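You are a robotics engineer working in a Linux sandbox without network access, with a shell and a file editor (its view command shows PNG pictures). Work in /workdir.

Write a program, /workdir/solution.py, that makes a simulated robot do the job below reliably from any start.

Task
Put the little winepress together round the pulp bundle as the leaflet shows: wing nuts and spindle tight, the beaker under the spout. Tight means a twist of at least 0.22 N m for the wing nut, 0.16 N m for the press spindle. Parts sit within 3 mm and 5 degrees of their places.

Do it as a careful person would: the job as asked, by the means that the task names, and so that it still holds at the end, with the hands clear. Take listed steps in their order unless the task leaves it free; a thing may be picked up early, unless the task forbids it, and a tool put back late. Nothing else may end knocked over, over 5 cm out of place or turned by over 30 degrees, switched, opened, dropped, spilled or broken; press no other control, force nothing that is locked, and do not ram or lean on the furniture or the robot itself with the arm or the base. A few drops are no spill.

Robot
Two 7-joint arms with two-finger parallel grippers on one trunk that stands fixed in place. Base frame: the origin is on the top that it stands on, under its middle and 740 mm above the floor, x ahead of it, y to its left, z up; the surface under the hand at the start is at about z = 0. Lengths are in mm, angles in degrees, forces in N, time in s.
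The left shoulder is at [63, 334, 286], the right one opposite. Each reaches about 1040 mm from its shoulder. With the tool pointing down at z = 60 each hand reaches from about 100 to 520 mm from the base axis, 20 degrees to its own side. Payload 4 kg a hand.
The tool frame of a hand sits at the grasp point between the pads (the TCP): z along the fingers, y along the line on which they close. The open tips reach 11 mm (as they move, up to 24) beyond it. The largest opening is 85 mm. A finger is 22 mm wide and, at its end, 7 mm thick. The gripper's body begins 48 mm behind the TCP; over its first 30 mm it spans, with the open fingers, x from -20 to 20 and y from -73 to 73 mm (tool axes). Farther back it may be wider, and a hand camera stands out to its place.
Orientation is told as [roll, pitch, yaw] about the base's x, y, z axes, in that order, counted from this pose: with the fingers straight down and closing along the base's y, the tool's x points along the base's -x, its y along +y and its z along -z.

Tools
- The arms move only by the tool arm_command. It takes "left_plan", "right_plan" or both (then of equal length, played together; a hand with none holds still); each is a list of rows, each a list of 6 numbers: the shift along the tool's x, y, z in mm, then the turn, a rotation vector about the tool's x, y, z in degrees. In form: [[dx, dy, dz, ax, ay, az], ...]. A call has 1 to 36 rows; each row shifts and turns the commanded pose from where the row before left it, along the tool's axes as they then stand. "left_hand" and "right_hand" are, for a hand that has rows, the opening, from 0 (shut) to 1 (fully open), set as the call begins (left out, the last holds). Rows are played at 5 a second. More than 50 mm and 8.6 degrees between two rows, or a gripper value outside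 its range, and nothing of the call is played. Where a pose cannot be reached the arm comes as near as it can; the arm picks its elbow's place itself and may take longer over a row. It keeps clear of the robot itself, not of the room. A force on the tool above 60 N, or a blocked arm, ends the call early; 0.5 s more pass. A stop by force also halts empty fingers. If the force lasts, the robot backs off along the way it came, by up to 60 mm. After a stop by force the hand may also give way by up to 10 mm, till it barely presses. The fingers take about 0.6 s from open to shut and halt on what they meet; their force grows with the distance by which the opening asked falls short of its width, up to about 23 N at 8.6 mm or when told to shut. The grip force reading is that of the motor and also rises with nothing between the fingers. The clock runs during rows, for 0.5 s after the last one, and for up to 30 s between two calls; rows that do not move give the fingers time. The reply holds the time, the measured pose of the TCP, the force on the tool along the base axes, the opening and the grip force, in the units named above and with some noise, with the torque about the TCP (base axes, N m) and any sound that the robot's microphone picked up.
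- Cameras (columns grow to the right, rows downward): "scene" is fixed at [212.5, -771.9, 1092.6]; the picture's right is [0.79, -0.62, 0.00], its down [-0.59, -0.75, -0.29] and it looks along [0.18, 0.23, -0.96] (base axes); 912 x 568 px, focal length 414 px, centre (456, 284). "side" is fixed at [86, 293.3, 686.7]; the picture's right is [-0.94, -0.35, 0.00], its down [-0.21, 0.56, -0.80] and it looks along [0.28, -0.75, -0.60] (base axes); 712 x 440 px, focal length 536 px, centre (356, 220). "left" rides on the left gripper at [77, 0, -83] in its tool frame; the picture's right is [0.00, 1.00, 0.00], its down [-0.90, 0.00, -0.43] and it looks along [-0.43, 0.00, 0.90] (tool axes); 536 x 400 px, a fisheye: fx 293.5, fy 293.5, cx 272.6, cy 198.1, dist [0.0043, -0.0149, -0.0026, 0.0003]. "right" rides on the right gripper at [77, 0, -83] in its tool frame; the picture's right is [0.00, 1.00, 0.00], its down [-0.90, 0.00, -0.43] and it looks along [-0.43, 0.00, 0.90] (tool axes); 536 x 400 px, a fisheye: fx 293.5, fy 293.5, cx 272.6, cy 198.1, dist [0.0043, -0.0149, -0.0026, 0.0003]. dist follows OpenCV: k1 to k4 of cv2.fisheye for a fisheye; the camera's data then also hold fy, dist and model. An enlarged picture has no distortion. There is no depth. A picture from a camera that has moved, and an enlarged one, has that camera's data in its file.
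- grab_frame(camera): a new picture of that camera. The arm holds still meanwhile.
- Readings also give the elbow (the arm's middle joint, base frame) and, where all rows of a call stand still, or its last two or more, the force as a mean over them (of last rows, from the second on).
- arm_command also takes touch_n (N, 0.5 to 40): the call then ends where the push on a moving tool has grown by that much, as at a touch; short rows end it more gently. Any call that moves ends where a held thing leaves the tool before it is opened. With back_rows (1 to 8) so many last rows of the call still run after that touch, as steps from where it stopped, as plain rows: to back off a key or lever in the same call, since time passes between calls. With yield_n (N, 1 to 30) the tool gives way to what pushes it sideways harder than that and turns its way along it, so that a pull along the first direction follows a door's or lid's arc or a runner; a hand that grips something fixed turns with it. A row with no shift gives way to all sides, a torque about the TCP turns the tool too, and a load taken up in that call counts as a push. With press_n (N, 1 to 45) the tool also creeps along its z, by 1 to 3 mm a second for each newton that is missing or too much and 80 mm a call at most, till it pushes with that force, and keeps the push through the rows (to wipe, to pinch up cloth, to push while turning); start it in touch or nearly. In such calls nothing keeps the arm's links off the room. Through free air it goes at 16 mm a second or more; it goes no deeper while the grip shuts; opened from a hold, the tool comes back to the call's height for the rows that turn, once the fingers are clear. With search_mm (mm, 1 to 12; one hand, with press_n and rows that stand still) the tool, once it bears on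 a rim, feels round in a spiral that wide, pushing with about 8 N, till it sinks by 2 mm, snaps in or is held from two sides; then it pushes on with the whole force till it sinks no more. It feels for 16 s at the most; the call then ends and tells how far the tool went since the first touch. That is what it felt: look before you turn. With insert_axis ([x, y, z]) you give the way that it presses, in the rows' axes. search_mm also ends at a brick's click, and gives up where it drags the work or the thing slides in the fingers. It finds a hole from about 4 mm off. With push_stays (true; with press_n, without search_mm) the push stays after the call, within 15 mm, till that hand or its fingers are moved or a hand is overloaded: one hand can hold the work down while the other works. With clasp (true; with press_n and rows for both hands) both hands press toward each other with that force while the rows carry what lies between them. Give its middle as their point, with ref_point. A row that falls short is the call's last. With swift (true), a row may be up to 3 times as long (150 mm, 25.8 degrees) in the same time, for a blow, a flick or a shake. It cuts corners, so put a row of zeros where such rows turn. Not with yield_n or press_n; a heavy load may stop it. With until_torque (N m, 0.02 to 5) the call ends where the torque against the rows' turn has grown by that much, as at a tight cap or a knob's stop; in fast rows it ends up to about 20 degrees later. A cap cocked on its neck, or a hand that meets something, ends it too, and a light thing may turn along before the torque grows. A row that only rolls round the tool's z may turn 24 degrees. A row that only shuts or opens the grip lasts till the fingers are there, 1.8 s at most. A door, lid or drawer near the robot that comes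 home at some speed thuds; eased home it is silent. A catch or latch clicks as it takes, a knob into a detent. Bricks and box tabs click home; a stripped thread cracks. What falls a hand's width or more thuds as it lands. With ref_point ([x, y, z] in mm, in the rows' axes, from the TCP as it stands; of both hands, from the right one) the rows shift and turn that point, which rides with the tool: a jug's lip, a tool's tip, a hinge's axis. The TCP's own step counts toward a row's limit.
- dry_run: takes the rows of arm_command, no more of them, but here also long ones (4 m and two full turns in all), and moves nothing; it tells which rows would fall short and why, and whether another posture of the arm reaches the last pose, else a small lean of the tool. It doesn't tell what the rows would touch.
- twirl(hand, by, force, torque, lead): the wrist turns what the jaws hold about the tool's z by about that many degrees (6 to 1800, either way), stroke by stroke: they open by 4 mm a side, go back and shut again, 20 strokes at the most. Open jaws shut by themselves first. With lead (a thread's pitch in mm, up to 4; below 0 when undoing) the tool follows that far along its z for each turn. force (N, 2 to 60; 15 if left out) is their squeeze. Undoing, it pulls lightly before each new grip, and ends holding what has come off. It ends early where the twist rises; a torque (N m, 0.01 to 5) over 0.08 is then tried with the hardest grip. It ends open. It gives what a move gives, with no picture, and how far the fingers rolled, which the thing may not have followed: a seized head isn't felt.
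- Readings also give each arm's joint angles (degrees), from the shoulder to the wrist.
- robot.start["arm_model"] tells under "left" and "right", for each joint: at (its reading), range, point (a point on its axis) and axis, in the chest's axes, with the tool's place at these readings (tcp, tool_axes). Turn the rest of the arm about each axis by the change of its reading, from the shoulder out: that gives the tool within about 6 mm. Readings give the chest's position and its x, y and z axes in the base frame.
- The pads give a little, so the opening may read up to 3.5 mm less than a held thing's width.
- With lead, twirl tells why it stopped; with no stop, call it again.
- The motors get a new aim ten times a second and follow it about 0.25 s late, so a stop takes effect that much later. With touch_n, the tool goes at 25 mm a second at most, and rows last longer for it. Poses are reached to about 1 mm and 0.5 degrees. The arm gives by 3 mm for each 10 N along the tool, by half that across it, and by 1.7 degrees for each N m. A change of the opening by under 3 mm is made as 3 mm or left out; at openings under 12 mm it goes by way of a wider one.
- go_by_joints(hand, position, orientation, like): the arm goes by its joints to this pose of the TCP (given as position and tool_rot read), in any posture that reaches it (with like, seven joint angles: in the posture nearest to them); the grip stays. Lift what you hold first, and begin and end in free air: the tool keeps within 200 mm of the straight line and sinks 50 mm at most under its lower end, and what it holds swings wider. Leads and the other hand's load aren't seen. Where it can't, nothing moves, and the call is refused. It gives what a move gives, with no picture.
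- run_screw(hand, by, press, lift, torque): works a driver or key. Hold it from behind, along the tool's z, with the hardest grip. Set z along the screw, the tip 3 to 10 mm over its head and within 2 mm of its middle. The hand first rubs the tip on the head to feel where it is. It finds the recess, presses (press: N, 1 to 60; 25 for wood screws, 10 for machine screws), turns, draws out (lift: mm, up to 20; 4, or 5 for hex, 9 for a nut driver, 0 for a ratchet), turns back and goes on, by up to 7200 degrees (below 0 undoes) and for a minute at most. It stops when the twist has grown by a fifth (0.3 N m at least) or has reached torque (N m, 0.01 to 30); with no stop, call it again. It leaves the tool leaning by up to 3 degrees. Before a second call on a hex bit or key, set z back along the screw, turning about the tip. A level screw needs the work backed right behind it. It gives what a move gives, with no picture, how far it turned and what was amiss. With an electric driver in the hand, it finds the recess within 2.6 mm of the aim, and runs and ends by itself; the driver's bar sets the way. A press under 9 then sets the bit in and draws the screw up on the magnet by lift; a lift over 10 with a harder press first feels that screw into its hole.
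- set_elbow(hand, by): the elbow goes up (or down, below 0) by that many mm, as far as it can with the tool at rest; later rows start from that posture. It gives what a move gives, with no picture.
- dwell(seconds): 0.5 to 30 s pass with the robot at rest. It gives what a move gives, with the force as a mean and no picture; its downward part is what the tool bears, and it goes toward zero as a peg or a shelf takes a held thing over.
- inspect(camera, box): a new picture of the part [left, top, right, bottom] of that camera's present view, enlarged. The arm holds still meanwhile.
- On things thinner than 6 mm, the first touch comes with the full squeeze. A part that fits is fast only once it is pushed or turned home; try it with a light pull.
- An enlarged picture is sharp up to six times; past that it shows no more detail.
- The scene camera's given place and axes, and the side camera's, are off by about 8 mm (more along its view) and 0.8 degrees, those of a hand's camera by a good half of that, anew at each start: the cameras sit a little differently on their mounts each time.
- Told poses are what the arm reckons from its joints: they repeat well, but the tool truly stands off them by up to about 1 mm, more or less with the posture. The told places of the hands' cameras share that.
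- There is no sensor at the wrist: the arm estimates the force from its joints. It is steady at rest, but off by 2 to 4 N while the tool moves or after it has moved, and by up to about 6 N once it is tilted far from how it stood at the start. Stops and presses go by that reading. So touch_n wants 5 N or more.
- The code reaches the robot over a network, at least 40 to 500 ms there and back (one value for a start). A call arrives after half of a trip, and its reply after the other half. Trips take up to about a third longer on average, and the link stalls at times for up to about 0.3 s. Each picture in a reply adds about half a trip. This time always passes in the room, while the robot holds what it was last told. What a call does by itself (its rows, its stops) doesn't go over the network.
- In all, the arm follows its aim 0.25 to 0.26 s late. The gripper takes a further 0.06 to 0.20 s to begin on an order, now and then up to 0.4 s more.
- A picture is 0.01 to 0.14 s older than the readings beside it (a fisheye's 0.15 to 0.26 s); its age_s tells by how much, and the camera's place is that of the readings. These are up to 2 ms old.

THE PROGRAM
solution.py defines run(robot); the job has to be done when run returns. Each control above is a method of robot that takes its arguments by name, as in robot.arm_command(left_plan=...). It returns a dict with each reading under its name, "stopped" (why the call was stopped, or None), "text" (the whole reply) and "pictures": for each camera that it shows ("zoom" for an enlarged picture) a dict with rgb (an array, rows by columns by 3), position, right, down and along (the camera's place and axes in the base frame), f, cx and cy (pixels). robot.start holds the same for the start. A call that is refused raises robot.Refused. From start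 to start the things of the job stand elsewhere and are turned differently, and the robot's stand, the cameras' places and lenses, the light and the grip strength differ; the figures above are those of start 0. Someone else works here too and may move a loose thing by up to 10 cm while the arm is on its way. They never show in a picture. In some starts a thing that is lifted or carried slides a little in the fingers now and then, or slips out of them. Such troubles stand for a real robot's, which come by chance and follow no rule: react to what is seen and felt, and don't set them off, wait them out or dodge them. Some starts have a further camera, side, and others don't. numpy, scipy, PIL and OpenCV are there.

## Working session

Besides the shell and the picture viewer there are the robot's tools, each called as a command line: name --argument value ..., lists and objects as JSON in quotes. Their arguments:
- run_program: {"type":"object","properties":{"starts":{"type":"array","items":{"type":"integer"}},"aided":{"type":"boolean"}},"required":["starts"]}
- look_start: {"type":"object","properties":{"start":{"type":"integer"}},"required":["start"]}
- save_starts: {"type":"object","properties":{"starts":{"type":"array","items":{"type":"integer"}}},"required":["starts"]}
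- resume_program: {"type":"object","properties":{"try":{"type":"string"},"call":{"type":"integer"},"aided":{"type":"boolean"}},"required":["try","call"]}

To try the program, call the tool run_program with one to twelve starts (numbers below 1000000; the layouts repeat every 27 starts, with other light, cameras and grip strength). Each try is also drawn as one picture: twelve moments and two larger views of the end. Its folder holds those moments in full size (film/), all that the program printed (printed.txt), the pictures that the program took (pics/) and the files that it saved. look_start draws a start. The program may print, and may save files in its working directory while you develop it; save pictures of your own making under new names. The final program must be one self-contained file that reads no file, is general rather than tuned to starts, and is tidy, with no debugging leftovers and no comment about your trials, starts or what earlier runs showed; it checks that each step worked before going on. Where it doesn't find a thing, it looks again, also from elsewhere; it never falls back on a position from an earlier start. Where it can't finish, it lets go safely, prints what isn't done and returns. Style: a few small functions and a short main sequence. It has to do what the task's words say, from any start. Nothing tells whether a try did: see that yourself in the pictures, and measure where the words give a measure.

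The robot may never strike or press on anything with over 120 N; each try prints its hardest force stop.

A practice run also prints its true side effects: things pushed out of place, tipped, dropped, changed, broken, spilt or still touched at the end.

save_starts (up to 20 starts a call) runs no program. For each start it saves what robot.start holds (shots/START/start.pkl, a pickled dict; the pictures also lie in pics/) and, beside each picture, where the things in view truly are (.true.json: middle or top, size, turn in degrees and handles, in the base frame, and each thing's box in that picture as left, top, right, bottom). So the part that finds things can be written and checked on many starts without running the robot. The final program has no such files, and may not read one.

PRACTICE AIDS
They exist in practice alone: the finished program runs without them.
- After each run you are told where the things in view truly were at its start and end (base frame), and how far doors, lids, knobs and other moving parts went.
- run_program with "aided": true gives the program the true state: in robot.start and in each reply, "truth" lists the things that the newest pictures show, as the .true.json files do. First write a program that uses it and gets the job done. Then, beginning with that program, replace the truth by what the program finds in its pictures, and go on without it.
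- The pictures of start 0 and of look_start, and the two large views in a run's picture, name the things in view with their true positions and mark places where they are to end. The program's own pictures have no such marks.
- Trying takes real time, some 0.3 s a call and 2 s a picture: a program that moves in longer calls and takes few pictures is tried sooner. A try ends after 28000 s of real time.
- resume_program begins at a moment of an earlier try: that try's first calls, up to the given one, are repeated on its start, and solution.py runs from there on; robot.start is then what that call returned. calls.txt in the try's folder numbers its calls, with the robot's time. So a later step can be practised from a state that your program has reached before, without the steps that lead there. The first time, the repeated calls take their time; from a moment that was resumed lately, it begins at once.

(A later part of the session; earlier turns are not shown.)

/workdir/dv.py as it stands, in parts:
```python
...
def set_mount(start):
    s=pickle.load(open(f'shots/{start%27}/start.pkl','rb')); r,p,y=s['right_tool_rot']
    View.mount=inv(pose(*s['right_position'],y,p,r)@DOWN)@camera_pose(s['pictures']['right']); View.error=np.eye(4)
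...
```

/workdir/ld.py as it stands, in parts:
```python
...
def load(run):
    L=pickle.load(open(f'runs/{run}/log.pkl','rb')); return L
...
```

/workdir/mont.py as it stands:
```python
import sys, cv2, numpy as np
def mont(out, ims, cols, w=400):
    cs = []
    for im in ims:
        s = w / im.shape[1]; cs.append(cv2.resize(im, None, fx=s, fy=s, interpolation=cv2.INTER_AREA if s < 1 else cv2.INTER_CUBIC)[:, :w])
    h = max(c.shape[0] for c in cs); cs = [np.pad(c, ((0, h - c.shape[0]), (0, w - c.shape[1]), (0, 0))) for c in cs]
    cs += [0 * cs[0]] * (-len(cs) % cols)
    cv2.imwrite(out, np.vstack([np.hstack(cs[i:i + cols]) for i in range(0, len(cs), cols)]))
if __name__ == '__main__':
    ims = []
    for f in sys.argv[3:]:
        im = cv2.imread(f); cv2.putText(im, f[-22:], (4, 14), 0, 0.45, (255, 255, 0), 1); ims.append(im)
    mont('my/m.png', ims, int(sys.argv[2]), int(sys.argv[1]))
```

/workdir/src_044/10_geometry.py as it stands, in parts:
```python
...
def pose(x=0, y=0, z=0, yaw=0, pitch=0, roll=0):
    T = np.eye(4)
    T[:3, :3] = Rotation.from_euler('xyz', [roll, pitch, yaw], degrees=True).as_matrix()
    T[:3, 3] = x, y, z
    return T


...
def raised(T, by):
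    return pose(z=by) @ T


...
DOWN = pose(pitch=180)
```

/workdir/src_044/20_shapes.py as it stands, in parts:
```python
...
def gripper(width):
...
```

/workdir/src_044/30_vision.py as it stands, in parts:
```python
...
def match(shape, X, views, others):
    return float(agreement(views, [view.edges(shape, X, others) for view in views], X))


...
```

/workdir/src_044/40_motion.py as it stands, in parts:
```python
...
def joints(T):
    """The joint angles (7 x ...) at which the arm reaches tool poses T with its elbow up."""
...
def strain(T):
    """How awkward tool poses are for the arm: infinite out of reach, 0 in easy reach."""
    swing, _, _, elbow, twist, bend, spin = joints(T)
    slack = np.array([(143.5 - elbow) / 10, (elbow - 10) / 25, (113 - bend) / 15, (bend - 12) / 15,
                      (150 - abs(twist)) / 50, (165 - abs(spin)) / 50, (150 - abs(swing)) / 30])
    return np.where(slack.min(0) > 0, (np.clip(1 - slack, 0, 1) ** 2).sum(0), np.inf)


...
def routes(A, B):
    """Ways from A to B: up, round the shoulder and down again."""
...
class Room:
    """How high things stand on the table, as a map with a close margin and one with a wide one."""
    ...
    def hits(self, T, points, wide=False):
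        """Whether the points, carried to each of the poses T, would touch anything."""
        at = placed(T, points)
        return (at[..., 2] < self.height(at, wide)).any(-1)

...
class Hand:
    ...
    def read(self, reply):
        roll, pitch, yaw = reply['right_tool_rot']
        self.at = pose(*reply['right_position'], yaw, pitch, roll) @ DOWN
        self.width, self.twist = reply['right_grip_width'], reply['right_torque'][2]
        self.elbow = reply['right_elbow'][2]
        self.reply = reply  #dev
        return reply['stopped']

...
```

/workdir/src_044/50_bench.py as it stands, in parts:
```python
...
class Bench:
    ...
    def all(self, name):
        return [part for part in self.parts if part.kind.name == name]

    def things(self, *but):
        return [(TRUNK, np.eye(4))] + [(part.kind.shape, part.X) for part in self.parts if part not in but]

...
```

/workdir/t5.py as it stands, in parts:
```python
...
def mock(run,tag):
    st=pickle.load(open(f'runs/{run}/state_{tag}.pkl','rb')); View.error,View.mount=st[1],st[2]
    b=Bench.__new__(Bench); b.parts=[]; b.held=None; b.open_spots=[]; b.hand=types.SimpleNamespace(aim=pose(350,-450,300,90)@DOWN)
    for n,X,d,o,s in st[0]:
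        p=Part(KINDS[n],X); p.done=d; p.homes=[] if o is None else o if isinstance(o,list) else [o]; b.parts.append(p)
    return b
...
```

```bash
cd /workdir; ls runs/047_start173/*.pkl | tr '\n' ' '; grep -c "no way there" runs/04[0-47]_*/log.txt | grep -v ":0"; grep -h "dry run" runs/04[0-47]_*/log.txt | cut -c1-260 | head -20; cat t5.py | head -40; python3 - <<'E'
exec(open('dv.py').read())
set_mount(160)
import re
for f in sorted(glob.glob('runs/045_start160/pics/*_zoom.png')):
    n=int(f.split('/')[-1].split('_')[0])
    if 565<n<660 or 860<n<990:
        d=json.load(open(f[:-4]+'.json'))
        # zoom pictures keep only the camera's place
        print(n,d['position'],np.round(d['along'],2))
E
```

```text
runs/047_start173/state_beaker0.pkl runs/047_start173/state_beam0.pkl runs/047_start173/state_bundle0.pkl runs/047_start173/state_follower0.pkl runs/047_start173/state_hoop0.pkl runs/047_start173/state_nut0.pkl runs/047_start173/state_nut1.pkl runs/047_start173/state_spindle0.pkl runs/047_start173/state_stave0.pkl runs/047_start173/state_stave1.pkl runs/047_start173/state_stave2.pkl runs/047_start173/state_stave3.pkl runs/047_start173/state_stave4.pkl runs/047_start173/state_stave5.pkl runs/047_start173/state_stave6.pkl runs/047_start173/state_stave7.pkl runs/047_start173/state_stave8.pkl runs/047_start173/state_survey.pkl runs/047_start173/state_tightnut0.pkl runs/047_start173/state_tightnut1.pkl runs/047_start173/state_tightspindle0.pkl runs/041_start109/log.txt:1
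runs/041_start110/log.txt:1
runs/042_start113/log.txt:1
runs/047_start173/log.txt:1
runs/047_start183/log.txt:1
  dry run: right hand would fall short: row 14, 15, 16, 17, 18 (row 14: joint 1 at its end (1 is at the shoulder); short by 65.0 mm and 11.0 degrees; another posture of the arm reaches the last pose)
  dry run: right hand would fall short: row 12, 13, 14, 15, 16, 17, 18, 19, 22 (row 12: joint 1 at its end (1 is at the shoulder); short by 12.0 mm and 0.0 degrees; another posture of the arm reaches the last pose)
  dry run: right hand would fall short: row 12, 13 (row 12: joint 1 at its end (1 is at the shoulder); short by 16.0 mm and 0.0 degrees; another posture of the arm reaches the last pose)
  dry run: right hand would fall short: row 6, 7 (row 6: joint 1 at its end (1 is at the shoulder); short by 2.0 mm and 4.0 degrees; another posture of the arm reaches the last pose)
  dry run: right hand would fall short: row 3, 4, 5, 6, 7 (row 3: joint 1 at its end (1 is at the shoulder); short by 2.0 mm and 3.0 degrees; another posture of the arm reaches the last pose)
exec(open('dv.py').read())
import sys,types
_LOG[0]=open('/dev/null','w')
def mock(run,tag):
    st=pickle.load(open(f'runs/{run}/state_{tag}.pkl','rb')); View.error,View.mount=st[1],st[2]
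    b=Bench.__new__(Bench); b.parts=[]; b.held=None; b.open_spots=[]; b.hand=types.SimpleNamespace(aim=pose(350,-450,300,90)@DOWN)
    for n,X,d,o,s in st[0]:
        p=Part(KINDS[n],X); p.done=d; p.homes=[] if o is None else o if isinstance(o,list) else [o]; b.parts.append(p)
    return b
def jobof(i):
    k=dict(STEPS[i][1].keywords); n,every=k.pop('name'),k.pop('every'); seats=SEATS[n]
    return n,Job(np.concatenate([spun(s,every) for s in seats]),**k)
if __name__=='__main__':
  for d in sorted(glob.glob('runs/026_start*')):
    run=d[5:]; out=[]
    for i,tag in ((6,'beam0'),(8,'tightnut1'),(10,'tightspindle0')):
        if not os.path.exists(f'{d}/state_{tag}.pkl'): continue
        b=mock(run,tag); n,job=jobof(i)
        for p in b.all(n):
            t=time.time(); g=plan(b,p,job)
            if g is None: out.append(f'{n}:NONE'); continue
            end=g.job.frame(b)@g.seat@inv(p.X)@g.T
            s=f'{n}:{"D" if g.job is job else "S%.0f"%tilt(g.seat)} {g.cost:.1f} l{180-tilt(g.T):.0f}/{180-tilt(end):.0f} {time.time()-t:.0f}s'
            if n=='beaker':
                p.X=b.base.X@g.seat@pose(2,2); g2=plan(b,p,job); s+=f' w{g.width} re:'+('None' if g2 is None else f'{g2.cost:.1f}')
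            out.append(s)
    print(run[-2:]," | ".join(out),flush=True)
579 [316.1, -346.0, 357.0] [-0.3  0.3 -0.9]
582 [563.1, -656.4, 192.4] [ 0.1 -0.1 -1. ]
584 [560.7, -654.6, 191.2] [ 0.1 -0.1 -1. ]
591 [560.4, -654.8, 185.7] [ 0.1 -0.1 -1. ]
601 [562.1, -654.5, 169.5] [ 0.1 -0.1 -1. ]
610 [559.8, -654.9, 189.3] [ 0.1 -0.1 -1. ]
612 [563.0, -656.3, 190.1] [ 0.1 -0.1 -1. ]
618 [562.9, -656.5, 186.5] [ 0.1 -0.1 -1. ]
628 [562.8, -655.9, 170.0] [ 0.1 -0.1 -1. ]
638 [562.9, -655.3, 190.5] [ 0.1 -0.1 -1. ]
640 [562.5, -658.1, 191.2] [ 0.1 -0.1 -1. ]
646 [561.7, -657.2, 186.2] [ 0.1 -0.1 -1. ]
656 [561.8, -655.1, 170.7] [ 0.1 -0.2 -1. ]
865 [566.5, -662.9, 190.9] [ 0.1 -0.1 -1. ]
867 [566.4, -664.9, 190.0] [ 0.1 -0.1 -1. ]
873 [565.9, -663.8, 186.2] [ 0.1 -0.1 -1. ]
885 [566.2, -663.8, 171.2] [ 0.1 -0.1 -1. ]
895 [577.8, -680.7, 186.4] [-0.  0. -1.]
897 [577.8, -680.7, 186.5] [-0.  0. -1.]
903 [578.3, -682.3, 182.7] [-0.  0. -1.]
914 [577.6, -682.2, 168.2] [-0.  0. -1.]
924 [577.7, -680.9, 187.6] [-0.  0. -1.]
926 [579.6, -684.2, 187.0] [-0.  0. -1.]
932 [579.8, -682.7, 181.7] [-0.  0. -1.]
944 [579.0, -682.3, 167.0] [-0. -0. -1.]
954 [560.8, -657.7, 191.6] [ 0.1 -0.2 -1. ]
956 [562.4, -658.5, 193.7] [ 0.1 -0.2 -1. ]
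962 [561.8, -659.0, 189.4] [ 0.1 -0.2 -1. ]
965 [424.4, -414.6, 279.4] [-0.3  0.9 -0.3]
971 [430.3, -431.3, 302.2] [-0.3  0.9 -0.3]
974 [448.9, -262.3, 366.8] [-0.4 -0.2 -0.9]
```

```bash
cd /workdir; for r in 041_start109 041_start110 042_start113; do echo == $r; grep -B9 -A2 "no way there" runs/$r/log.txt | sed 's/ \+/ /g; s/\[ /[/g' | grep -v "fit[0-9]" | cut -c1-260; done; echo; grep -h "ELBOW" -A1 runs/04[2-47]_*/log.txt | sed 's/ \+/ /g; s/\[ /[/g; s/err.*J/J/' | grep -v "^--" | paste - - | cut -c1-260 | head -40; grep -c go_by runs/045_start160/calls.txt; sed -n 525,548p runs/045_start160/calls.txt | tr '\n' ';'
```

```text
== 041_start109
 t 743.3 8 {'touch_n': 10} [51. -665.1 23.5 -0.3 -39.8 13.1] err [-0.2 -0. 0.2 0.2 0.1 0.1] F [-0.4, 1.6, 3.6] Tz -0.11 w 59.1 J [-88, 59, 46, 111, -61, 81, 6] 
 t 744.9 1 {'right_hand': 0.0} [50.9 -665.2 23.8 -0.3 -39.9 13.2] err [-0.3 -0.1 -0.1 0.1 0. -0. ] F [-0.6, 1.5, 6.2] Tz -0.12 w 45.9 J [-89, 59, 46, 111, -61, 81, 6] 
 t 747.2 8 [50.4 -665.1 73.6 -0.3 -39.7 13.2] err [0.2 0.1 -0.2 0.1 0.2 -0. ] F [-0.5, -0.6, 0.6] Tz -0.06 w 45.9 J [-87, 52, 48, 111, -56, 84, 2] 
hold nut 0.53 moved [-0.2 0.7 0.7 -1. -0.6 1. ]
 travel [643.5 -726.9 48.6 0.3 50.7 -117.9] cost inf 24 top 74.0
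 t 749.9 7 [50.6 -664.7 380. -0.3 -40. 13.3] err [-0. 0.4 0. 0. -0.1 -0.1] F [0.1, -0.2, 1.7] Tz -0.12 w 45.9 J [-83, 21, 50, 87, -38, 113, -34] 
 t 757.8 0 joints [536.3 -654. 400.2 -0. 0.1 -117.9] err [-0.1 0.4 -0.2 0. 0.1 -0.1] F [-0.9, -0.1, 2.3] Tz -0.11 w 45.9 J [-34, 42, 0, 27, 0, 111, 96] 
 travel [643.5 -726.9 48.6 0.3 50.7 -117.9] cost inf 13 top 400.0
TROUBLE the arm has no way there
 travel [50.5 -665.7 59.3 -2.2 -39.3 14.5] cost 31 31 top 400.0
 t 765.2 31 [50.2 -666. 59.1 -2.1 -39.3 14.7] err [0.4 -0.1 -0.1 -0.2 0. -0.1] F [-0.3, 0.3, 2.6] Tz -0.1 w 45.9 J [-94, 50, 37, 112, -54, 75, 0] 
== 041_start110
 t 781.7 8 {'touch_n': 10} [463.6 -199. 23. -0.1 -45. -120.9] err [-0. 0.2 0.5 0.2 0.2 -0.1] F [-1.2, 0.9, 1.6] Tz -0.08 w 59.3 J [20, 68, -25, 68, 37, 94, 6] 
 t 783.6 1 {'right_hand': 0.0} [463.7 -198.9 23.4 -0.1 -44.9 -120.9] err [-0.2 0.3 0.1 0.2 0.3 -0.1] F [-1.0, 1.2, 2.0] Tz -0.06 w 45.2 J [20, 68, -25, 68, 37, 94, 6] 
 t 786.0 8 [463.5 -198.4 72.9 -0.1 -45.3 -120.9] err [0.4 -0.1 0.2 0.2 -0.1 -0.1] F [-1.7, 0.7, -1.9] Tz -0.1 w 45.2 J [20, 64, -26, 69, 35, 99, 8] 
hold nut 0.44 moved [-0.5 -0.4 -0. -0.6 -0.5 -0.2]
 travel [459. -821.2 50.3 -1. 45.7 12. ] cost inf 23 top 73.0
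 t 789.6 7 [463.4 -198.5 320.8 0.4 -45.1 -121.2] err [42. -0.3 41.7 -0.1 0.1 0.1] F [-2.5, 2.4, -1.4] Tz 0.15 w 45.2 J [49, 48, 42, 55, 4, 117, 51] right hand out of reach, approached as far as the arm can: row 6 (row 6: joint 6 at its end (1 is at the shoulde
 t 793.0 0 joints [354.7 -234.2 400.6 -0.2 -0.1 -121.2] err [-0.3 0.1 -0.6 0.2 -0.1 0.2] F [-0.5, 1.7, -2.3] Tz -0.01 w 45.2 J [22, -1, 4, 90, 0, 91, 41] 
 travel [459. -821.2 50.3 -1. 45.7 12. ] cost inf 23 top 400.0
TROUBLE the arm has no way there
 travel [464.3 -199. 58.1 -0.5 -44.4 -121.2] cost 11 11 top 400.0
 t 796.5 11 [464.3 -199.2 58.2 -0.6 -44.2 -121.2] err [-0.2 0.1 0. 0.1 0.2 0. ] F [-0.8, 1.5, -1.0] Tz -0.02 w 45.2 J [32, 61, 1, 70, 18, 90, 21] 
== 042_start113
 t 719.4 8 {'touch_n': 10} [176.2 -931. 22.9 0.1 -39.8 177.3] err [-0.1 0.2 0.3 -0.1 0. 0. ] F [0.7, -0.1, 3.2] Tz -0.09 w 58.7 J [-59, 74, 12, 43, 23, 84, 55] 
 t 721.0 1 {'right_hand': 0.0} [176.4 -930.9 23.6 0.1 -39.8 177.3] err [-0.4 0.1 -0.3 -0.1 0. 0. ] F [1.2, -1.6, 6.1] Tz -0.3 w 45.2 J [-59, 74, 12, 43, 23, 84, 55] 
 t 723.2 8 [176.5 -930.8 73.2 0.1 -39.7 177.3] err [-0.1 -0. -0.1 -0.1 0.1 0. ] F [1.4, -1.6, -1.3] Tz -0.4 w 45.2 J [-59, 70, 12, 43, 23, 88, 58] 
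hold nut 0.47 moved [0. -0.4 0.4 -0.9 -0.2 -0.2]
 travel [178.7 -932.4 48.1 -1.6 50.7 -18.5] cost inf 28 top 73.0
 t 726.3 7 [176.1 -929.9 306.6 0.1 -39.8 177.3] err [46.6 -0.9 56.7 -0.1 0. 0. ] F [0.2, 1.7, -1.0] Tz 0.03 w 45.2 J [-59, 65, 42, 12, 2, 118, 81] right hand out of reach, approached as far as the arm can: row 6 (row 6: joint 6 at its end (1 is at the shoulder
 t 730.7 0 joints [119. -634.5 399.6 0. 0.1 177.3] err [0.1 0.1 0.4 -0. 0.1 0. ] F [0.4, -2.2, -0.1] Tz -0.14 w 45.2 J [-74, -1, 6, 90, 0, 90, 77] 
 travel [178.7 -932.4 48.1 -1.6 50.7 -18.5] cost inf 29 top 400.0
TROUBLE the arm has no way there
 travel [176.6 -931.6 59. -0.6 -39.6 177. ] cost 13 13 top 400.0
 t 732.7 13 [139.9 -743. 276.5 -0.2 -14.3 177.1] err [-174.5 -187.8 -136.1 -0.4 25.3 -0.3] F [-1.0, 1.6, 1.0] Tz -0.1 w 33.3 J [-69, 21, 1, 88, 13, 77, 63] heard: thud | stopped in row 6 (right hand): the held thing left the tool; the commanded pose is now the

ELBOW 75 559.0	 t 620.5 0 elbow [561.6 -725.4 78.5 0. 44.9 -179.8] J [-61, 50, -10, 98, -81, 29, 129] 
ELBOW 76 515.0	 t 677.2 0 elbow [631.2 -680.7 108. -0.1 -10. 30.1] J [-29, 57, 17, 54, -25, 69, -103] 
ELBOW 168 691.9	 t 790.0 0 elbow [169.9 54.8 349.8 0. 14.9 -15.9] J [40, 16, -30, 84, -7, 83, 96] 
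ELBOW 169 609.9	 t 896.7 0 elbow [212.6 -754.5 107. 0.1 -10. 120. ] J [-58, 39, 18, 92, -10, 61, 19] 
ELBOW 84 560.0	 t 1068.2 0 elbow [169.8 -918.2 78.6 0.3 44.8 60.2] J [-44, 49, 27, 106, 74, 20, -131] 
ELBOW 74 676.1	 t 1276.2 0 elbow [392.4 -622.6 271.9 0.2 -0. 134.6] J [-59, 22, -26, 88, 10, 72, -13] 
ELBOW 242 583.0	 t 1438.0 0 elbow [301.9 -729.2 81.6 -0.2 29.9 -146.5] J [-86, 45, -14, 95, -23, 53, 124] 
ELBOW 69 670.1	 t 1624.9 0 elbow [122. -477.9 107.3 -0.2 -25.1 120.4] J [-80, 24, -20, 133, 10, 50, -8] 
ELBOW 130 446.0	 t 1065.2 0 elbow [113.1 -865. 79.1 0.4 34.9 -126.8] J [-99, 68, -14, 45, -7, 97, 144] 
ELBOW 73 576.0	 t 726.2 0 elbow [202. -880.5 78. 0.3 44.8 60.2] J [-46, 46, 14, 108, 80, 31, -139] 
ELBOW 95 572.1	 t 789.1 0 elbow [185.7 -884.9 78.1 0.1 44.8 150. ] J [-106, 47, -12, 106, -76, 33, 137] 
ELBOW 267 650.8	 t 1207.1 0 elbow [294.6 -688.3 85.7 0.1 -24.9 -84.8] J [-62, 30, -21, 129, 86, 26, 60] 
ELBOW 84 385.9	 t 1228.6 0 elbow [350.5 -870.2 90.9 -1.6 69.5 -158.3] J [-93, 76, -14, 52, -49, 87, 128] 
ELBOW 146 699.9	 t 1426.7 0 elbow [360.4 -469.7 282.3 0. 0.1 -137.5] J [-75, 11, -58, 105, 10, 70, 56] 
ELBOW 61 681.0	 t 358.6 0 elbow [410.5 -344.8 256.8 -0.1 -14.8 -149.6] J [-163, -20, -156, 95, 1, 79, 36] 
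ELBOW 63 657.9	 t 486.1 0 elbow [497.3 -395.5 205.6 0. -4.7 89.8] J [-172, -27, -147, 94, -21, 65, -58] 
ELBOW 87 632.9	 t 1134.4 0 elbow [339.3 -606.6 76.3 -0.1 -5. 121.2] J [-56, 35, -15, 110, 11, 42, -24] 
ELBOW 72 693.0	 t 1352.5 0 elbow [435.8 -394.7 281.1 0. -0. -164.9] J [-38, 15, -35, 97, 9, 71, 16] 
ELBOW 175 650.0	 t 978.6 0 elbow [210.8 -416.7 99.1 -0.1 -30.1 150.6] J [-44, 30, -18, 127, 9, 55, -11] 
ELBOW 63 435.1	 t 1117.0 0 elbow [620.3 -323.1 74.9 0.1 39.8 -60.3] J [-19, 69, -15, 45, -16, 93, 133] 
ELBOW 122 701.2	 t 1333.4 0 elbow [227.9 -117.1 281.7 -0.1 -0.1 -67. ] J [-39, 10, -100, 113, 11, 70, 49] 
ELBOW 84 619.2	 t 1363.1 0 elbow [200.1 25.6 122.9 0.7 -19.5 -94.6] J [60, 38, -19, 96, 16, 69, 0] 
ELBOW 75 629.0	 t 120.9 0 elbow [420. -461.2 255.4 0.9 -28.1 170.7] J [-30, 36, -24, 76, 14, 99, -3] 
ELBOW 69 696.9	 t 759.1 0 elbow [408.2 -394.9 272. -0.1 -0. 166. ] J [-48, 13, -44, 103, 10, 68, -14] 
ELBOW 139 406.9	 t 917.0 0 elbow [596.1 -733.8 77.3 -0.2 45. -130.7] J [-60, 74, -15, 39, -29, 81, 111] 
ELBOW 61 688.9	 t 1103.3 0 elbow [412.4 -521.8 281.7 0. 0.1 162.2] J [-53, 17, -32, 94, 10, 72, 1] 
ELBOW 129 567.1	 t 565.1 0 elbow [205.8 -737.4 49.3 0.6 -45.3 -113.5] J [-23, 48, 26, 134, -64, -27, 170] 
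ELBOW 65 568.1	 t 575.3 0 elbow [211.1 -723.3 93.7 0.7 -44.8 -113.6] J [-3, 47, 52, 135, -62, -8, 168] right hand out of reach, approached as far as the arm can: row 1
ELBOW 91 625.0	 t 581.9 0 elbow [199.1 -750.1 81.6 -0.1 -0.1 150.2] J [-56, 36, 23, 106, -20, 42, 60] 
ELBOW 155 679.0	 t 704.2 0 elbow [228.1 -733.7 216.8 -0.1 45.2 65.9] J [-12, 20, 33, 124, 59, 37, -119] 
ELBOW 164 689.9	 t 752.9 0 elbow [170.7 54.4 349.8 -0.1 15. -16.1] J [36, 17, -36, 84, -5, 83, 94] 
ELBOW 117 695.0	 t 864.6 0 elbow [159. -696.9 400.4 0. 15.2 14.9] J [-23, 13, 52, 81, 5, 91, -91] 
ELBOW 88 691.1	 t 838.7 0 elbow [362.4 -574.3 272.3 0. -0. 146.1] J [-64, 16, -32, 97, 9, 69, -4] 
ELBOW 74 399.0	 t 1025.1 0 elbow [581.7 -739.2 79.5 0. 35. -120.3] J [-57, 75, -19, 29, -14, 89, 111] 
ELBOW 78 695.0	 t 809.0 0 elbow [424.8 -399.9 272.1 0. -0. 168.3] J [-40, 14, -36, 100, 9, 69, -10] 
ELBOW 86 670.1	 t 1184.5 0 elbow [122.8 -480.9 106.9 0. -25. 120.2] J [-80, 24, -20, 132, 10, 50, -8] 
ELBOW 78 637.1	 t 160.0 0 elbow [404.4 -456.8 258. 0.1 -29.8 170.5] J [-26, 34, -15, 78, 9, 99, 0] 
ELBOW 80 698.1	 t 1022.0 0 elbow [393. -388.9 271.7 0. -0. 164.8] J [-56, 12, -54, 105, 11, 68, -17] 
ELBOW 91 535.2	 t 1197.0 0 elbow [366.2 -884. 131.7 -0.1 -0.2 171.7] J [-67, 54, -15, 55, 13, 73, 46] 
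ELBOW 69 565.1	 t 624.7 0 elbow [212.9 -907.7 77.7 0. 45. 150. ] J [-102, 49, -11, 102, -76, 33, 133] 
2
525 945.8 s arm_command;526 947.8 s arm_command;527 949.0 s arm_command;528 949.1 s inspect;529 950.4 s dry_run;530 955.3 s arm_command;531 955.5 s inspect;532 957.1 s arm_command;533 957.3 s inspect;534 958.7 s arm_command;535 959.9 s arm_command;536 963.0 s arm_command;537 964.5 s arm_command;538 966.7 s arm_command;539 966.9 s inspect;540 968.7 s set_elbow;541 969.1 s dry_run;542 971.2 s arm_command;543 971.8 s dry_run;544 974.3 s set_elbow;545 974.6 s dry_run;546 978.0 s arm_command;547 978.2 s inspect;548 979.7 s arm_command;
```

```bash
cd /workdir; cat > t45.py <<'E'
exec(open('t5.py').read().split("if __name__")[0])
def P(x,y,z,r,p,yaw): return pose(x,y,z,yaw,p,r)@DOWN
cases=[('047_start173','beam0',P(102.6,-613.8,73.5,0,-10,147.3),P(104.5,-613.6,399.8,0,0,0.2),P(104.4,-613.7,53.2,.3,55,.2)),
('047_start183','nut0',P(508.8,-523.9,74,0,-35.2,175.6),P(518,-631.8,400,0,0,-89.5),P(518.1,-631.6,47.3,.7,55,-89)),
('041_start109','beam0',P(50.4,-665.1,73.6,0,-39.7,13.2),P(536.3,-654,400,0,0,-117.9),P(643.5,-726.9,48.6,.3,50.7,-117.9)),
('041_start110','beam0',P(463.5,-198.4,72.9,0,-45.3,-120.9),P(354.7,-234.2,400.6,0,0,-121.2),P(459,-821.2,50.3,-1,45.7,12)),
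('042_start113','beam0',P(176.5,-930.8,73.2,0,-39.7,177.3),P(119,-634.5,400,0,0,177.3),P(178.7,-932.4,48.1,-1.6,50.7,-18.5))]
if __name__=='__main__':
 for run,tag,A,U,G in cases:
    b=mock(run,tag); room=Room([t for t in b.things(*b.all('nut'))]); pts=gripper(46).skin
    print(run,'goal joints',joints(G).round(),'strain',strain(G),'low',joints(raised(G,-25)).round(),strain(raised(G,-25)),'hit',room.hits(G,pts))
    for S in (A,):
      for path in routes(S,G):
        bad=np.isinf(strain(path[2:])); jump=(abs(np.diff(joints(path[2:])[[4,6]]))>60).any()
        J=joints(path[2:])
        print('   n',len(path),'top',path[:,2,3].max().round(),'bad',bad.sum(),J[:,bad][:,-1].round() if bad.any() else '','jump',jump,'hits',room.hits(path,pts).sum())
        if path[:,2,3].max()>170: break
E
python3 t45.py
```

```text
047_start173 goal joints [ -44.   54.   -0.  113.   38.   65. -170.] strain inf low [ -44.   57.   -0.  112.   39.   63. -172.] inf hit True
   n 22 top 74.0 bad 1 [ -44.   54.   -0.  113.   38.   65. -170.] jump False hits 3
   n 29 top 74.0 bad 4 [ -44.   54.   -0.  113.   38.   65. -170.] jump True hits 4
   n 31 top 74.0 bad 2 [ -44.   54.   -0.  113.   38.   65. -170.] jump False hits 1
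   n 39 top 74.0 bad 5 [ -44.   54.   -0.  113.   38.   65. -170.] jump True hits 1
   n 29 top 160.0 bad 2 [ -44.   54.   -0.  113.   38.   65. -170.] jump False hits 2
   n 36 top 160.0 bad 7 [ -44.   54.   -0.  113.   38.   65. -170.] jump True hits 2
   n 31 top 160.0 bad 2 [ -44.   54.   -0.  113.   38.   65. -170.] jump False hits 1
   n 39 top 160.0 bad 5 [ -44.   54.   -0.  113.   38.   65. -170.] jump True hits 1
   n 32 top 230.0 bad 2 [ -44.   54.   -0.  113.   38.   65. -170.] jump False hits 1
047_start183 goal joints [-50.  86.  -0.  21. -35. 116. 138.] strain inf low [-50.  89.  -0.  19. -35. 116. 138.] inf hit False
   n 36 top 74.0 bad 5 [-50.  86.  -0.  21. -35. 116. 138.] jump True hits 0
   n 20 top 74.0 bad 1 [-50.  86.  -0.  21. -35. 116. 138.] jump False hits 0
   n 49 top 74.0 bad 5 [-50.  86.  -0.  21. -35. 116. 138.] jump True hits 0
   n 28 top 74.0 bad 1 [-50.  86.  -0.  21. -35. 116. 138.] jump False hits 0
   n 41 top 160.0 bad 12 [-50.  86.  -0.  21. -35. 116. 138.] jump True hits 0
   n 25 top 160.0 bad 8 [-50.  86.  -0.  21. -35. 116. 138.] jump False hits 0
   n 49 top 160.0 bad 5 [-50.  86.  -0.  21. -35. 116. 138.] jump True hits 0
   n 28 top 160.0 bad 1 [-50.  86.  -0.  21. -35. 116. 138.] jump False hits 0
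   n 45 top 230.0 bad 40 [-50.  86.  -0.  21. -35. 116. 138.] jump True hits 0
041_start109 goal joints [-52.  93.  -0.   0. -47. 106. 108.] strain inf low [-52.  95.  -0.   0. -47. 105. 110.] inf hit False
   n 24 top 74.0 bad 5 [-52.  93.  -0.   0. -47. 106. 108.] jump True hits 0
   n 32 top 74.0 bad 2 [-52.  93.  -0.   0. -47. 106. 108.] jump False hits 0
   n 34 top 74.0 bad 7 [-52.  93.  -0.   0. -47. 106. 108.] jump True hits 0
   n 44 top 74.0 bad 4 [-52.  93.  -0.   0. -47. 106. 108.] jump False hits 0
   n 28 top 160.0 bad 4 [-52.  93.  -0.   0. -47. 106. 108.] jump True hits 0
   n 36 top 160.0 bad 2 [-52.  93.  -0.   0. -47. 106. 108.] jump False hits 0
   n 33 top 160.0 bad 6 [-52.  93.  -0.   0. -47. 106. 108.] jump True hits 0
   n 44 top 160.0 bad 4 [-52.  93.  -0.   0. -47. 106. 108.] jump False hits 0
   n 32 top 230.0 bad 6 [-52.  93.  -0.   0. -47. 106. 108.] jump True hits 0
041_start110 goal joints [ -36.   91.   -0.    0.   37.  117. -123.] strain inf low [ -36.   93.   -0.    0.   37.  115. -125.] inf hit False
   n 23 top 73.0 bad 4 [ -36.   91.   -0.    0.   37.  117. -123.] jump True hits 11
   n 31 top 73.0 bad 1 [ -36.   91.   -0.    0.   37.  117. -123.] jump False hits 18
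   n 34 top 73.0 bad 4 [ -36.   91.   -0.    0.   37.  117. -123.] jump True hits 5
   n 44 top 73.0 bad 2 [ -36.   91.   -0.    0.   37.  117. -123.] jump False hits 8
   n 28 top 160.0 bad 5 [ -36.   91.   -0.    0.   37.  117. -123.] jump True hits 0
   n 36 top 160.0 bad 3 [ -36.   91.   -0.    0.   37.  117. -123.] jump False hits 8
   n 34 top 160.0 bad 4 [ -36.   91.   -0.    0.   37.  117. -123.] jump True hits 0
   n 44 top 160.0 bad 2 [ -36.   91.   -0.    0.   37.  117. -123.] jump False hits 0
   n 32 top 230.0 bad 13 [ -36.   91.   -0.    0.   37.  117. -123.] jump True hits 0
042_start113 goal joints [ -63.   93.   -0.    0.   40.  120. -125.] strain inf low [ -63.   95.   -0.    0.   39.  119. -126.] inf hit False
   n 28 top 73.0 bad 1 [ -63.   93.   -0.    0.   40.  120. -125.] jump False hits 0
   n 25 top 73.0 bad 5 [ -63.   93.   -0.    0.   40.  120. -125.] jump True hits 0
   n 40 top 73.0 bad 2 [ -63.   93.   -0.    0.   40.  120. -125.] jump False hits 0
   n 37 top 73.0 bad 6 [ -63.   93.   -0.    0.   40.  120. -125.] jump True hits 0
   n 33 top 160.0 bad 10 [ -63.   93.   -0.    0.   40.  120. -125.] jump False hits 0
   n 30 top 160.0 bad 12 [ -63.   93.   -0.    0.   40.  120. -125.] jump True hits 0
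   n 40 top 160.0 bad 2 [ -63.   93.   -0.    0.   40.  120. -125.] jump False hits 0
   n 37 top 160.0 bad 6 [ -63.   93.   -0.    0.   40.  120. -125.] jump True hits 0
   n 37 top 230.0 bad 21 [ -63.   93.   -0.    0.   40.  120. -125.] jump False hits 0
```

```bash
cd /workdir; for r in 047_start173 047_start183 041_start110; do echo == $r; grep -B24 "no way there" runs/$r/log.txt | sed 's/ \+/ /g; s/\[ /[/g; s/err.*//' | grep -v "fit[0-9]\|^ t " | cut -c1-260; done; grep -n "#dev" src/60_work.py src/55_grips.py | cut -c1-260
```

```text
== 047_start173
press 0.47 moved [0. -0.6 -0.2 -0. -0. -0. ]
offset beam [0.3 2.2 0. ] 0.3 0.7
STATE beam0 t 514.9
grip nut stop 5.83 [103.6 -616.6 22.5 0. -10. 143.1] 46
 travel [103.6 -616.6 77.5 0. -10. 143.1] cost 14 14 top 256.0
locate nut 0.5 [88.7 -605. 8.9 89.8 0.3 57.3] moved [0.4 -0.5 -2.5 -1.9 3.9 -14.2]
locate nut 0.48 [88.8 -605.2 9. 89.8 -0.1 57.1] moved [-0.1 0.1 0.2 -0.1 -0.2 0.4]
hold nut 0.52 moved [-1.5 -0.1 -0.4 -0. -0.2 -0. ]
 travel [104.4 -613.7 53.2 0.3 55. 0.2] cost inf 22 top 74.0
 travel [104.4 -613.7 53.2 0.3 55. 0.2] cost inf 10 top 400.0
TROUBLE the arm has no way there
== 047_start183
press 0.47 moved [0.1 0. -0.1 -0. 0. -1. ]
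offset nut [-0.8 0.6 0. ] 0.4 0.9
STATE nut0 t 701.6
grip nut stop 3.55 [511.9 -527. 22.7 0. -35. 178. ] 46
 travel [511.9 -527. 77.7 0. -35. 178. ] cost 15 15 top 273.0
locate nut 0.51 [489.5 -523.9 9.5 89.7 0.4 86.1] moved [2.6 1.1 -3.1 -0.1 -1.9 -12.4]
locate nut 0.5 [489.2 -523.3 9.2 89.6 0.2 86. ] moved [0.6 -0.3 -0.3 -0.1 -0.1 0.2]
hold nut 0.47 moved [-0.9 -1. 0.1 0.2 -0.6 0.8]
 travel [518.1 -631.6 47.3 0.7 55. -89. ] cost inf 36 top 74.0
 travel [518.1 -631.6 47.3 0.7 55. -89. ] cost inf 12 top 400.0
TROUBLE the arm has no way there
== 041_start110
put short by [1. 0.9 2.5 0.1 -0.3 -0.1] -2.5
grip nut stop 2.63 [458.8 -198.1 23.2 0. -45. -120. ] 46
 travel [458.8 -198.1 78.2 0. -45. -120. ] cost 8 8 top 78.0
locate nut 0.42 [452.1 -219.3 9. 90.2 -17.7 149. ] moved [-4.8 -0.5 1.2 0. -1. 17.7]
locate nut 0.41 [451.7 -218.6 9. 90.1 -17.6 149.2] moved [0.7 -0.2 0.4 0. 0.2 -0.1]
hold nut 0.44 moved [-0.5 -0.4 -0. -0.6 -0.5 -0.2]
 travel [459. -821.2 50.3 -1. 45.7 12. ] cost inf 23 top 73.0
 travel [459. -821.2 50.3 -1. 45.7 12. ] cost inf 23 top 400.0
TROUBLE the arm has no way there
src/60_work.py:21:    log('DRAG', show(T @ DOWN), shift[:2, 3])  #dev
src/60_work.py:87:    log('put', 'short by', gap(end, hand.at), round(hand.at[2, 3] - end[2, 3], 1))  #dev
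src/60_work.py:92:    if hand.at[2, 3] < touch[2, 3] - 4: log('put', 'short by', gap(end, hand.at), round(hand.at[2, 3] - end[2, 3], 1))  #dev
src/60_work.py:156:        log('offset', part.kind.name, shift - ray * shift[2] / min(ray[2], -0.6 * norm(ray)), shift[2].round(1), round(tilt(part.X), 1))  #dev
src/60_work.py:165:    log('NUDGE', beyond)  #dev
src/60_work.py:207:            log('TROUBLE', error)  #dev
src/60_work.py:222:            state(bench, name + str(len(taken)))  #dev
src/60_work.py:224:            log('REQUEUE')  #dev
src/60_work.py:260:        log('stroke', stroke, round(turn), hand.twist, bool(stopped))  #dev
src/60_work.py:263:            log('prove', round(hand.twist - np.median(idle), 2), hand.width)  #dev
src/60_work.py:268:            log('recentre', shift)  #dev
src/60_work.py:289:        state(bench, 'tight' + name + str(bench.all(name).index(part)))  #dev
src/60_work.py:318:    _LOG[0] = None; _KEEP.clear()  #dev
src/60_work.py:323:            if number == 0: state(bench, 'survey')  #dev
src/60_work.py:325:            log('GAVE UP', error)  #dev
src/55_grips.py:149:    log('grip', part.kind.name, 'direct' if grip.job is job else 'stop', round(grip.cost, 2), None if grip.T is None else show(grip.T @ DOWN), grip.width)  #dev
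```

```bash
cd /workdir; ls -d runs/*_start{25,52,79,106,133} 2>/dev/null | tr '\n' ' '; for r in $(ls -d runs/04*_start{106,133}); do echo == $r; sed -n '/STATE tightnut1/,/STATE spindle0/p' $r/log.txt | sed 's/ \+/ /g; s/\[ /[/g; s/err.*J/J/' | grep -v "fit[0-9]" | cut -c1-200 | head -32; done; grep -n go_by runs/045_start160/calls.txt;  sed -n 858,935p runs/045_start160/calls.txt | awk '{printf "%s ", ($4=="arm_command"?"a":$4=="inspect"?"I"$1"@"int($2):$4=="dry_run"?"d":$4)}'
```

```text
runs/028_start52 runs/029_start52 runs/030_start52 runs/034_start79 runs/041_start106 runs/044_start133 == runs/041_start106
STATE tightnut1 t 828.9
grip spindle direct 2.67 [554.2 -643.5 21.8 0. 35. 117.7] 56
ELBOW 62 674.0
 t 832.2 0 elbow [505.1 -298.9 272.3 -0.2 -0.1 118.9] J [156, -23, 144, 89, 14, 72, -75] 
 travel [554.2 -643.5 76.8 0. 35. 117.7] cost 12 12 top 273.0
 t 835.5 12 {'right_hand': 1.0} [555.4 -643.1 75.8 0. 35. 117.9] J [148, -42, 168, 108, 90, 28, -119] 
locate spindle 0.31 [584.5 -697.1 10.1 90.2 -6.3 -150.8] moved [-1.7 2.4 2.7 -0.3 1.6 0.8]
 t 836.9 3 [552.7 -641. 79.9 0. 35.1 119.3] J [146, -42, 166, 109, 92, 29, -120] 
locate spindle 0.3 [584.9 -696.9 9.5 90.1 -7.1 -150.8] moved [-0.5 -0.6 -0.1 -0.1 -0.1 0.8]
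 t 838.3 3 [553.2 -641.8 78.9 0. 35.1 119.3] J [145, -42, 164, 109, 93, 30, -120] 
 t 839.4 1 {'right_hand': 0.8117647058823529} [554.2 -640.8 78.7 0. 35.1 119.3] J [145, -42, 164, 109, 93, 30, -120] 
 t 842.4 8 {'touch_n': 10} [553.7 -640.9 24.3 0. 35.1 119.2] J [137, -52, 152, 110, 108, 41, -130] 
 t 843.9 1 {'right_hand': 0.0} [553.5 -640.9 24. 0. 35.1 119.2] J [137, -52, 152, 110, 108, 41, -130] 
 t 846.0 8 [553.3 -640.8 74.7 -0.1 35. 119.2] J [133, -47, 145, 110, 99, 42, -120] 
hold spindle 0.3 moved [1.4 0.5 -0.3 0.1 -0.9 -0.4]
 travel [382.2 -311.7 280. 0.4 -54. 97.4] cost 19 19 top 280.0
 t 851.1 19 [382. -312.3 280. 0.2 -54.2 97.6] J [100, -50, 103, 106, -5, 73, -78] 
ELBOW 102 664.1
 t 853.9 0 elbow [382. -312.5 280.1 0.2 -54. 97.6] J [134, -26, 167, 105, -33, 90, -38] 
hold spindle 0.39 moved [-0.2 0. 0.4 -0.3 0.3 -0.3]
press 0.43 moved [0.1 1.3 -0.1 -0. 0. -0.5]
 t 855.6 2 [381.6 -309.8 279.6 0.7 -54.3 96.5] J [133, -26, 165, 105, -33, 88, -39] 
 t 858.5 7 {'touch_n': 8} [382.7 -312.2 234.2 0.4 -54.4 96.5] J [126, -32, 154, 108, -29, 79, -40] stopped in row 7 (right hand): the force on the tool changed by as much as was asked; the commanded p
put short by [1.4 -0.4 -0.7 0.1 -0.1 -0.1] -0.7
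 t 859.5 1 {'right_hand': 0.8105882352941177} [382. -310.1 235.2 0.4 -54.4 96.5] J [126, -32, 154, 109, -29, 79, -40] 
 t 861.4 7 [384.2 -328.5 303.4 0.4 -54.3 96.5] J [117, -29, 144, 102, -27, 88, -49] 
 t 862.4 1 {'right_hand': 1.0} [384.2 -328.5 303.3 0.4 -54.3 96.5] J [117, -29, 144, 102, -27, 88, -49] 
locate spindle 0.39 [380.9 -298.7 170.1 -0.2 -0. -168.8] moved [-0.3 1.6 0.6 -0.3 -0.1 -3.3]
press 0.38 moved [-0.3 -0.1 0.1 -0. 0. 0. ]
offset spindle [1. -0.8 0.1] 0.5 0.2
STATE spindle0 t 862.4
== runs/044_start133
STATE tightnut1 t 913.4
grip spindle direct 2.59 [553.6 -645.8 23.4 0. 35. 117.8] 56
 travel [553.6 -645.8 78.4 0. 35. 117.8] cost 18 18 top 272.0
 t 920.2 18 {'right_hand': 1.0} [554.3 -645.6 78. 0. 35. 117.7] J [-175, -50, -135, 106, -63, 11, 18] 
locate spindle 0.33 [584.8 -698.1 9. 88.8 -6.9 -151.1] moved [-3.2 1.6 3.4 0.1 1.1 2.9]
 t 921.8 3 [553. -641.8 80. 0. 35. 119.1] J [-175, -49, -136, 108, -68, 10, 24] 
locate spindle 0.37 [584.7 -698.3 9. 89.8 -13.7 -150.6] moved [0.2 -0.1 -0.1 1.1 0.4 6.8]
grip spindle stop 0.35 [555. -645.5 20.9 0. -0. 119.4] 56
 travel [555. -645.5 75.9 0. -0. 119.4] cost 7 7 top 80.0
 dry run: right hand would fall short: row 6, 7 (row 6: joint 1 at its end (1 is at the shoulder); short by 2.0 mm and 4.0 degrees; another posture of the arm reaches the last pose)
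 t 927.0 7 [553.5 -641.1 380.3 -0.1 34.9 119.1] J [-158, -37, -96, 81, -36, 59, -3] 
 t 933.4 0 joints [546.1 -640.2 399.6 -0.2 -0.2 119.4] J [-33, 42, -2, 27, 2, 111, -28] 
 travel [555. -645.5 75.9 0. -0. 119.4] cost 10 10 top 400.0
 t 936.4 10 {'right_hand': 1.0} [554.7 -645.5 75.1 0. -0. 119.3] J [-32, 50, 1, 73, -1, 57, -27] 
locate spindle 0.38 [589.1 -706.1 -12.2 78.3 -8.7 -148.8] moved [-5. -20.5 -9.1 -11.1 2.3 -4.8]
 t 938.1 3 [560.4 -654.5 67.6 0. 0.1 121.2] J [-33, 52, 1, 71, 0, 57, -25] 
locate spindle 0.37 [588.2 -705.8 -12. 79.1 -6.4 -149.9] moved [0.6 -0. 0.8 0.7 -0.6 -2.5]
 t 939.8 3 [559.2 -653.7 65.8 0. 0.2 120.2] J [-33, 52, 1, 71, -1, 57, -26] 
 t 940.8 1 {'right_hand': 0.8117647058823529} [559.2 -653.8 65.8 0. 0.2 120.2] J [-33, 52, 1, 71, -1, 57, -26] 
 t 943.9 8 {'touch_n': 10} [560. -653.7 16. 0.1 0.1 120.2] J [-32, 56, 1, 72, -1, 52, -26] 
 t 945.7 1 {'right_hand': 0.0} [560.4 -655.1 19.9 -0.1 0.1 120.1] J [-33, 56, 1, 72, -1, 52, -26] 
 t 948.0 8 [559. -654. 61.1 -0.1 -0.1 120.1] J [-33, 52, 0, 71, 0, 57, -27] 
hold spindle 0.34 moved [-14.6 -0. -5.1 -0.5 6.3 -0.6]
 travel [566.2 -656.5 54.7 -6.9 4.7 90.1] cost 6 6 top 61.0
 t 950.7 6 [566.7 -656.7 54.5 -7. 4.8 90.3] J [-29, 49, 7, 81, -8, 42, -51] 
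hold spindle 0.32 moved [3.5 -0.5 -8.1 0. 6.3 0.3]
 travel [566.6 -654.5 46.8 -6.8 -1.5 91.1] cost 3 3 top 55.0
 t 952.8 3 [567.1 -654.3 46.7 -6.8 -1.3 91.1] J [-34, 51, 4, 77, -11, 48, -46] 
hold spindle 0.3 moved [-0.3 -0.1 0.2 1.5 -0.5 0. ]
 t 954.4 2 [566.5 -654.6 47.4 -5.5 -1.2 91.1] J [-33, 52, 4, 76, -10, 49, -47] 
 t 956.7 6 {'touch_n': 8} [566.9 -654.3 23.1 -5.4 -1.2 91. ] J [-33, 54, 4, 76, -10, 47, -47] stopped in row 6 (right hand): the force on the tool changed by as much as was asked; the commanded pose n
put short by [-0.3 -0.1 -1.1 0.1 -0.2 0.1] 1.1
2:2 7.3 s go_by_joints
974:974 1616.4 s go_by_joints
set_elbow I859@1387 a a a a a set_elbow d a set_elbow I869@1400 a I871@1402 a a a a a I877@1411 d a I880@1417 a a a a a I886@1426 d a I889@1431 a a a a a a a a a a a a a a a a a a a a a a a a a a a a a a a a a a a a a a a a a a a a a a 
```

```bash
cd /workdir; python3 - <<'E'
import pickle
for s in (0,25):
    m=pickle.load(open(f'shots/{s}/start.pkl','rb'))['arm_model']['right']
    print({k:(v if k!='joints' else [(j['at'],j['range']) for j in v]) for k,v in m.items()} if isinstance(m,dict) else m)
E
for f in runs/04[2-47]_*/log.txt; do python3 - $f <<'E'
import sys,re
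n=0;first=None;last=None;tot=0
for l in open(sys.argv[1]):
    m=re.match(r'\s+t ([\d.]+).* J \[([^\]]*)\]',l)
    if m:
        J=eval(m[2]);tot+=1
        if abs(J[2])>100: n+=1; first=first or (m[1],J); last=m[1]
if n: print(sys.argv[1][5:17],n,'/',tot,first,last)
E
done
```

```text
{'at': [0.32, 6.96, 32.5, 91.18, -3.76, 82.99, -147.55], 'range': [[-175.0, 175.0], [-126.0, 126.0], [-175.0, 175.0], [2.0, 145.0], [-175.0, 175.0], [-117.0, 117.0], [-175.0, 175.0]], 'point': [[60.0, -330.0, -128.3], [60.0, -335.4, 0.0], [85.6, -341.6, 208.9], [114.4, -336.1, 417.3], [292.3, -441.6, 391.3], [381.2, -497.9, 378.3], [381.2, -497.7, 210.9]], 'axis': [[0.0, 0.0, 1.0], [-0.0057, 1.0, 0.0], [-0.1211, -0.0007, -0.9926], [0.5285, 0.8464, -0.0651], [-0.8376, 0.5324, 0.1226], [0.5365, 0.8439, 0.0001], [0.0004, -0.0004, 1.0]], 'slides': [False, False, False, False, False, False, False], 'tcp': [381.1, -497.6, 68.8], 'tool_axes': [[-1.0, -0.0001, 0.0004], [-0.0001, 1.0, 0.0004], [-0.0004, 0.0004, -1.0]]}
{'at': [24.27, 12.33, 59.35, 83.4, -10.58, 90.16, -145.55], 'range': [[-175.0, 175.0], [-126.0, 126.0], [-175.0, 175.0], [2.0, 145.0], [-175.0, 175.0], [-117.0, 117.0], [-175.0, 175.0]], 'point': [[60.0, -330.0, -128.3], [62.2, -334.9, 0.0], [105.8, -322.2, 205.6], [150.3, -298.6, 409.9], [325.7, -411.3, 409.6], [413.2, -471.1, 410.0], [413.4, -471.1, 242.6]], 'axis': [[0.0, 0.0, 1.0], [-0.411, 0.9116, 0.0], [-0.1947, -0.0878, -0.9769], [0.5566, 0.8102, -0.1837], [-0.8246, 0.5656, -0.0041], [0.5656, 0.8247, -0.0002], [-0.0009, 0.0008, 1.0]], 'slides': [False, False, False, False, False, False, False], 'tcp': [413.6, -471.2, 100.5], 'tool_axes': [[-1.0, -0.0001, -0.0009], [-0.0001, 1.0, -0.0008], [0.0009, -0.0008, -1.0]]}
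042_start113 11 / 555 ('786.4', (21, 56, -112, 84, 45, 101, 43)) 1256.9
042_start119 54 / 415 ('874.8', (-95, 55, -102, 110, 53, 88, 30)) 1259.8
042_start120 43 / 495 ('1057.7', (-60, 52, -106, 118, 49, 85, 26)) 1419.0
042_start121 77 / 482 ('338.9', (-59, -27, -107, 128, -19, 58, 52)) 1111.7
042_start122 68 / 498 ('822.1', (-21, 29, -126, 123, 24, 76, -44)) 1328.7
042_start123 11 / 437 ('101.0', (-84, -28, -113, 132, -4, 56, 54)) 886.2
042_start124 2 / 266 ('749.4', (20, 55, -111, 84, 44, 100, 44)) 861.5
042_start125 30 / 438 ('741.4', (-56, 50, -102, 115, 49, 82, 31)) 1182.3
042_start126 2 / 454 ('1123.6', (-76, 62, -105, 101, 59, 97, 83)) 1124.8
042_start127 17 / 420 ('133.2', (-78, -28, -110, 134, -7, 59, 48)) 1169.8
042_start128 16 / 614 ('164.7', (-53, -30, -106, 135, -2, 51, 65)) 1024.2
042_start129 218 / 520 ('436.3', (161, -22, 104, 132, 34, 51, 26)) 1353.0
043_start130 40 / 482 ('1296.2', (-73, 50, -107, 120, 48, 82, 28)) 1625.2
043_start131 21 / 470 ('979.0', (-63, 49, -102, 116, 48, 81, 31)) 1464.8
043_start132 26 / 432 ('824.3', (-47, 51, -101, 113, 50, 84, 31)) 1212.6
043_start137 11 / 423 ('905.9', (-61, 53, -101, 110, 52, 86, 30)) 1154.3
043_start138 105 / 481 ('811.2', (-132, -31, -107, 92, -30, 79, 30)) 1335.8
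043_start140 12 / 479 ('739.3', (-61, 53, -102, 111, 52, 86, 30)) 1163.3
043_start142 36 / 428 ('866.8', (-63, 49, -103, 116, 48, 82, 30)) 1151.4
043_start144 71 / 421 ('893.2', (-42, 51, -101, 113, 50, 84, 31)) 1360.5
043_start147 41 / 432 ('628.0', (-64, 44, -101, 118, 45, 77, 33)) 1100.6
043_start148 8 / 468 ('1073.6', (-70, 63, -102, 97, 62, 97, 33)) 1114.4
043_start151 37 / 492 ('899.0', (-23, 55, -101, 108, 54, 88, 30)) 1237.6
043_start155 15 / 448 ('163.6', (-53, -30, -106, 135, -3, 51, 65)) 1153.9
044_start133 68 / 424 ('770.8', (-72, 39, -126, 123, 31, 83, -52)) 1123.7
044_start134 22 / 452 ('894.0', (6, 45, -101, 118, 45, 78, 33)) 1410.7
044_start136 13 / 438 ('144.2', (-79, -22, -107, 132, -13, 53, 56)) 976.7
044_start139 34 / 429 ('837.2', (-56, 51, -102, 115, 49, 83, 30)) 1133.0
044_start141 40 / 449 ('831.8', (-57, 51, -106, 118, 49, 84, 27)) 1147.3
044_start143 85 / 426 ('855.8', (80, -14, 103, 121, 16, 57, -19)) 1276.4
044_start145 45 / 424 ('691.9', (-62, 49, -107, 120, 47, 82, 27)) 1151.0
044_start146 57 / 430 ('792.2', (-96, 54, -101, 110, 52, 86, 31)) 1170.5
044_start149 56 / 477 ('950.9', (-42, 20, -132, 124, 15, 70, -89)) 1142.8
044_start150 9 / 443 ('111.5', (-80, -27, -105, 134, -8, 54, 60)) 1029.4
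044_start157 37 / 444 ('928.6', (-75, 46, -104, 119, 45, 79, 32)) 1249.9
047_start166 34 / 442 ('825.9', (-55, 52, -103, 115, 50, 85, 28)) 1138.9
047_start167 10 / 487 ('816.8', (-61, 52, -101, 111, 51, 85, 30)) 858.8
047_start168 38 / 439 ('899.8', (-57, 51, -106, 117, 49, 84, 27)) 1244.5
047_start169 32 / 415 ('775.0', (-64, 47, -101, 116, 47, 80, 32)) 1220.9
047_start170 139 / 445 ('724.9', (-92, 46, -102, 118, 46, 78, 33)) 1210.9
047_start171 55 / 440 ('793.8', (-42, 51, -101, 112, 50, 84, 31)) 1173.5
047_start172 46 / 432 ('789.8', (-63, 47, -106, 120, 46, 80, 29)) 1265.5
047_start173 52 / 448 ('816.4', (-95, 54, -101, 110, 53, 87, 30)) 1143.8
047_start174 43 / 433 ('788.4', (-61, 52, -107, 118, 49, 85, 26)) 1111.8
047_start176 91 / 449 ('850.7', (-6, 38, -125, 123, 31, 82, 0)) 1183.7
047_start183 34 / 499 ('152.3', (-60, -33, -110, 134, -3, 55, 59)) 1350.0
```

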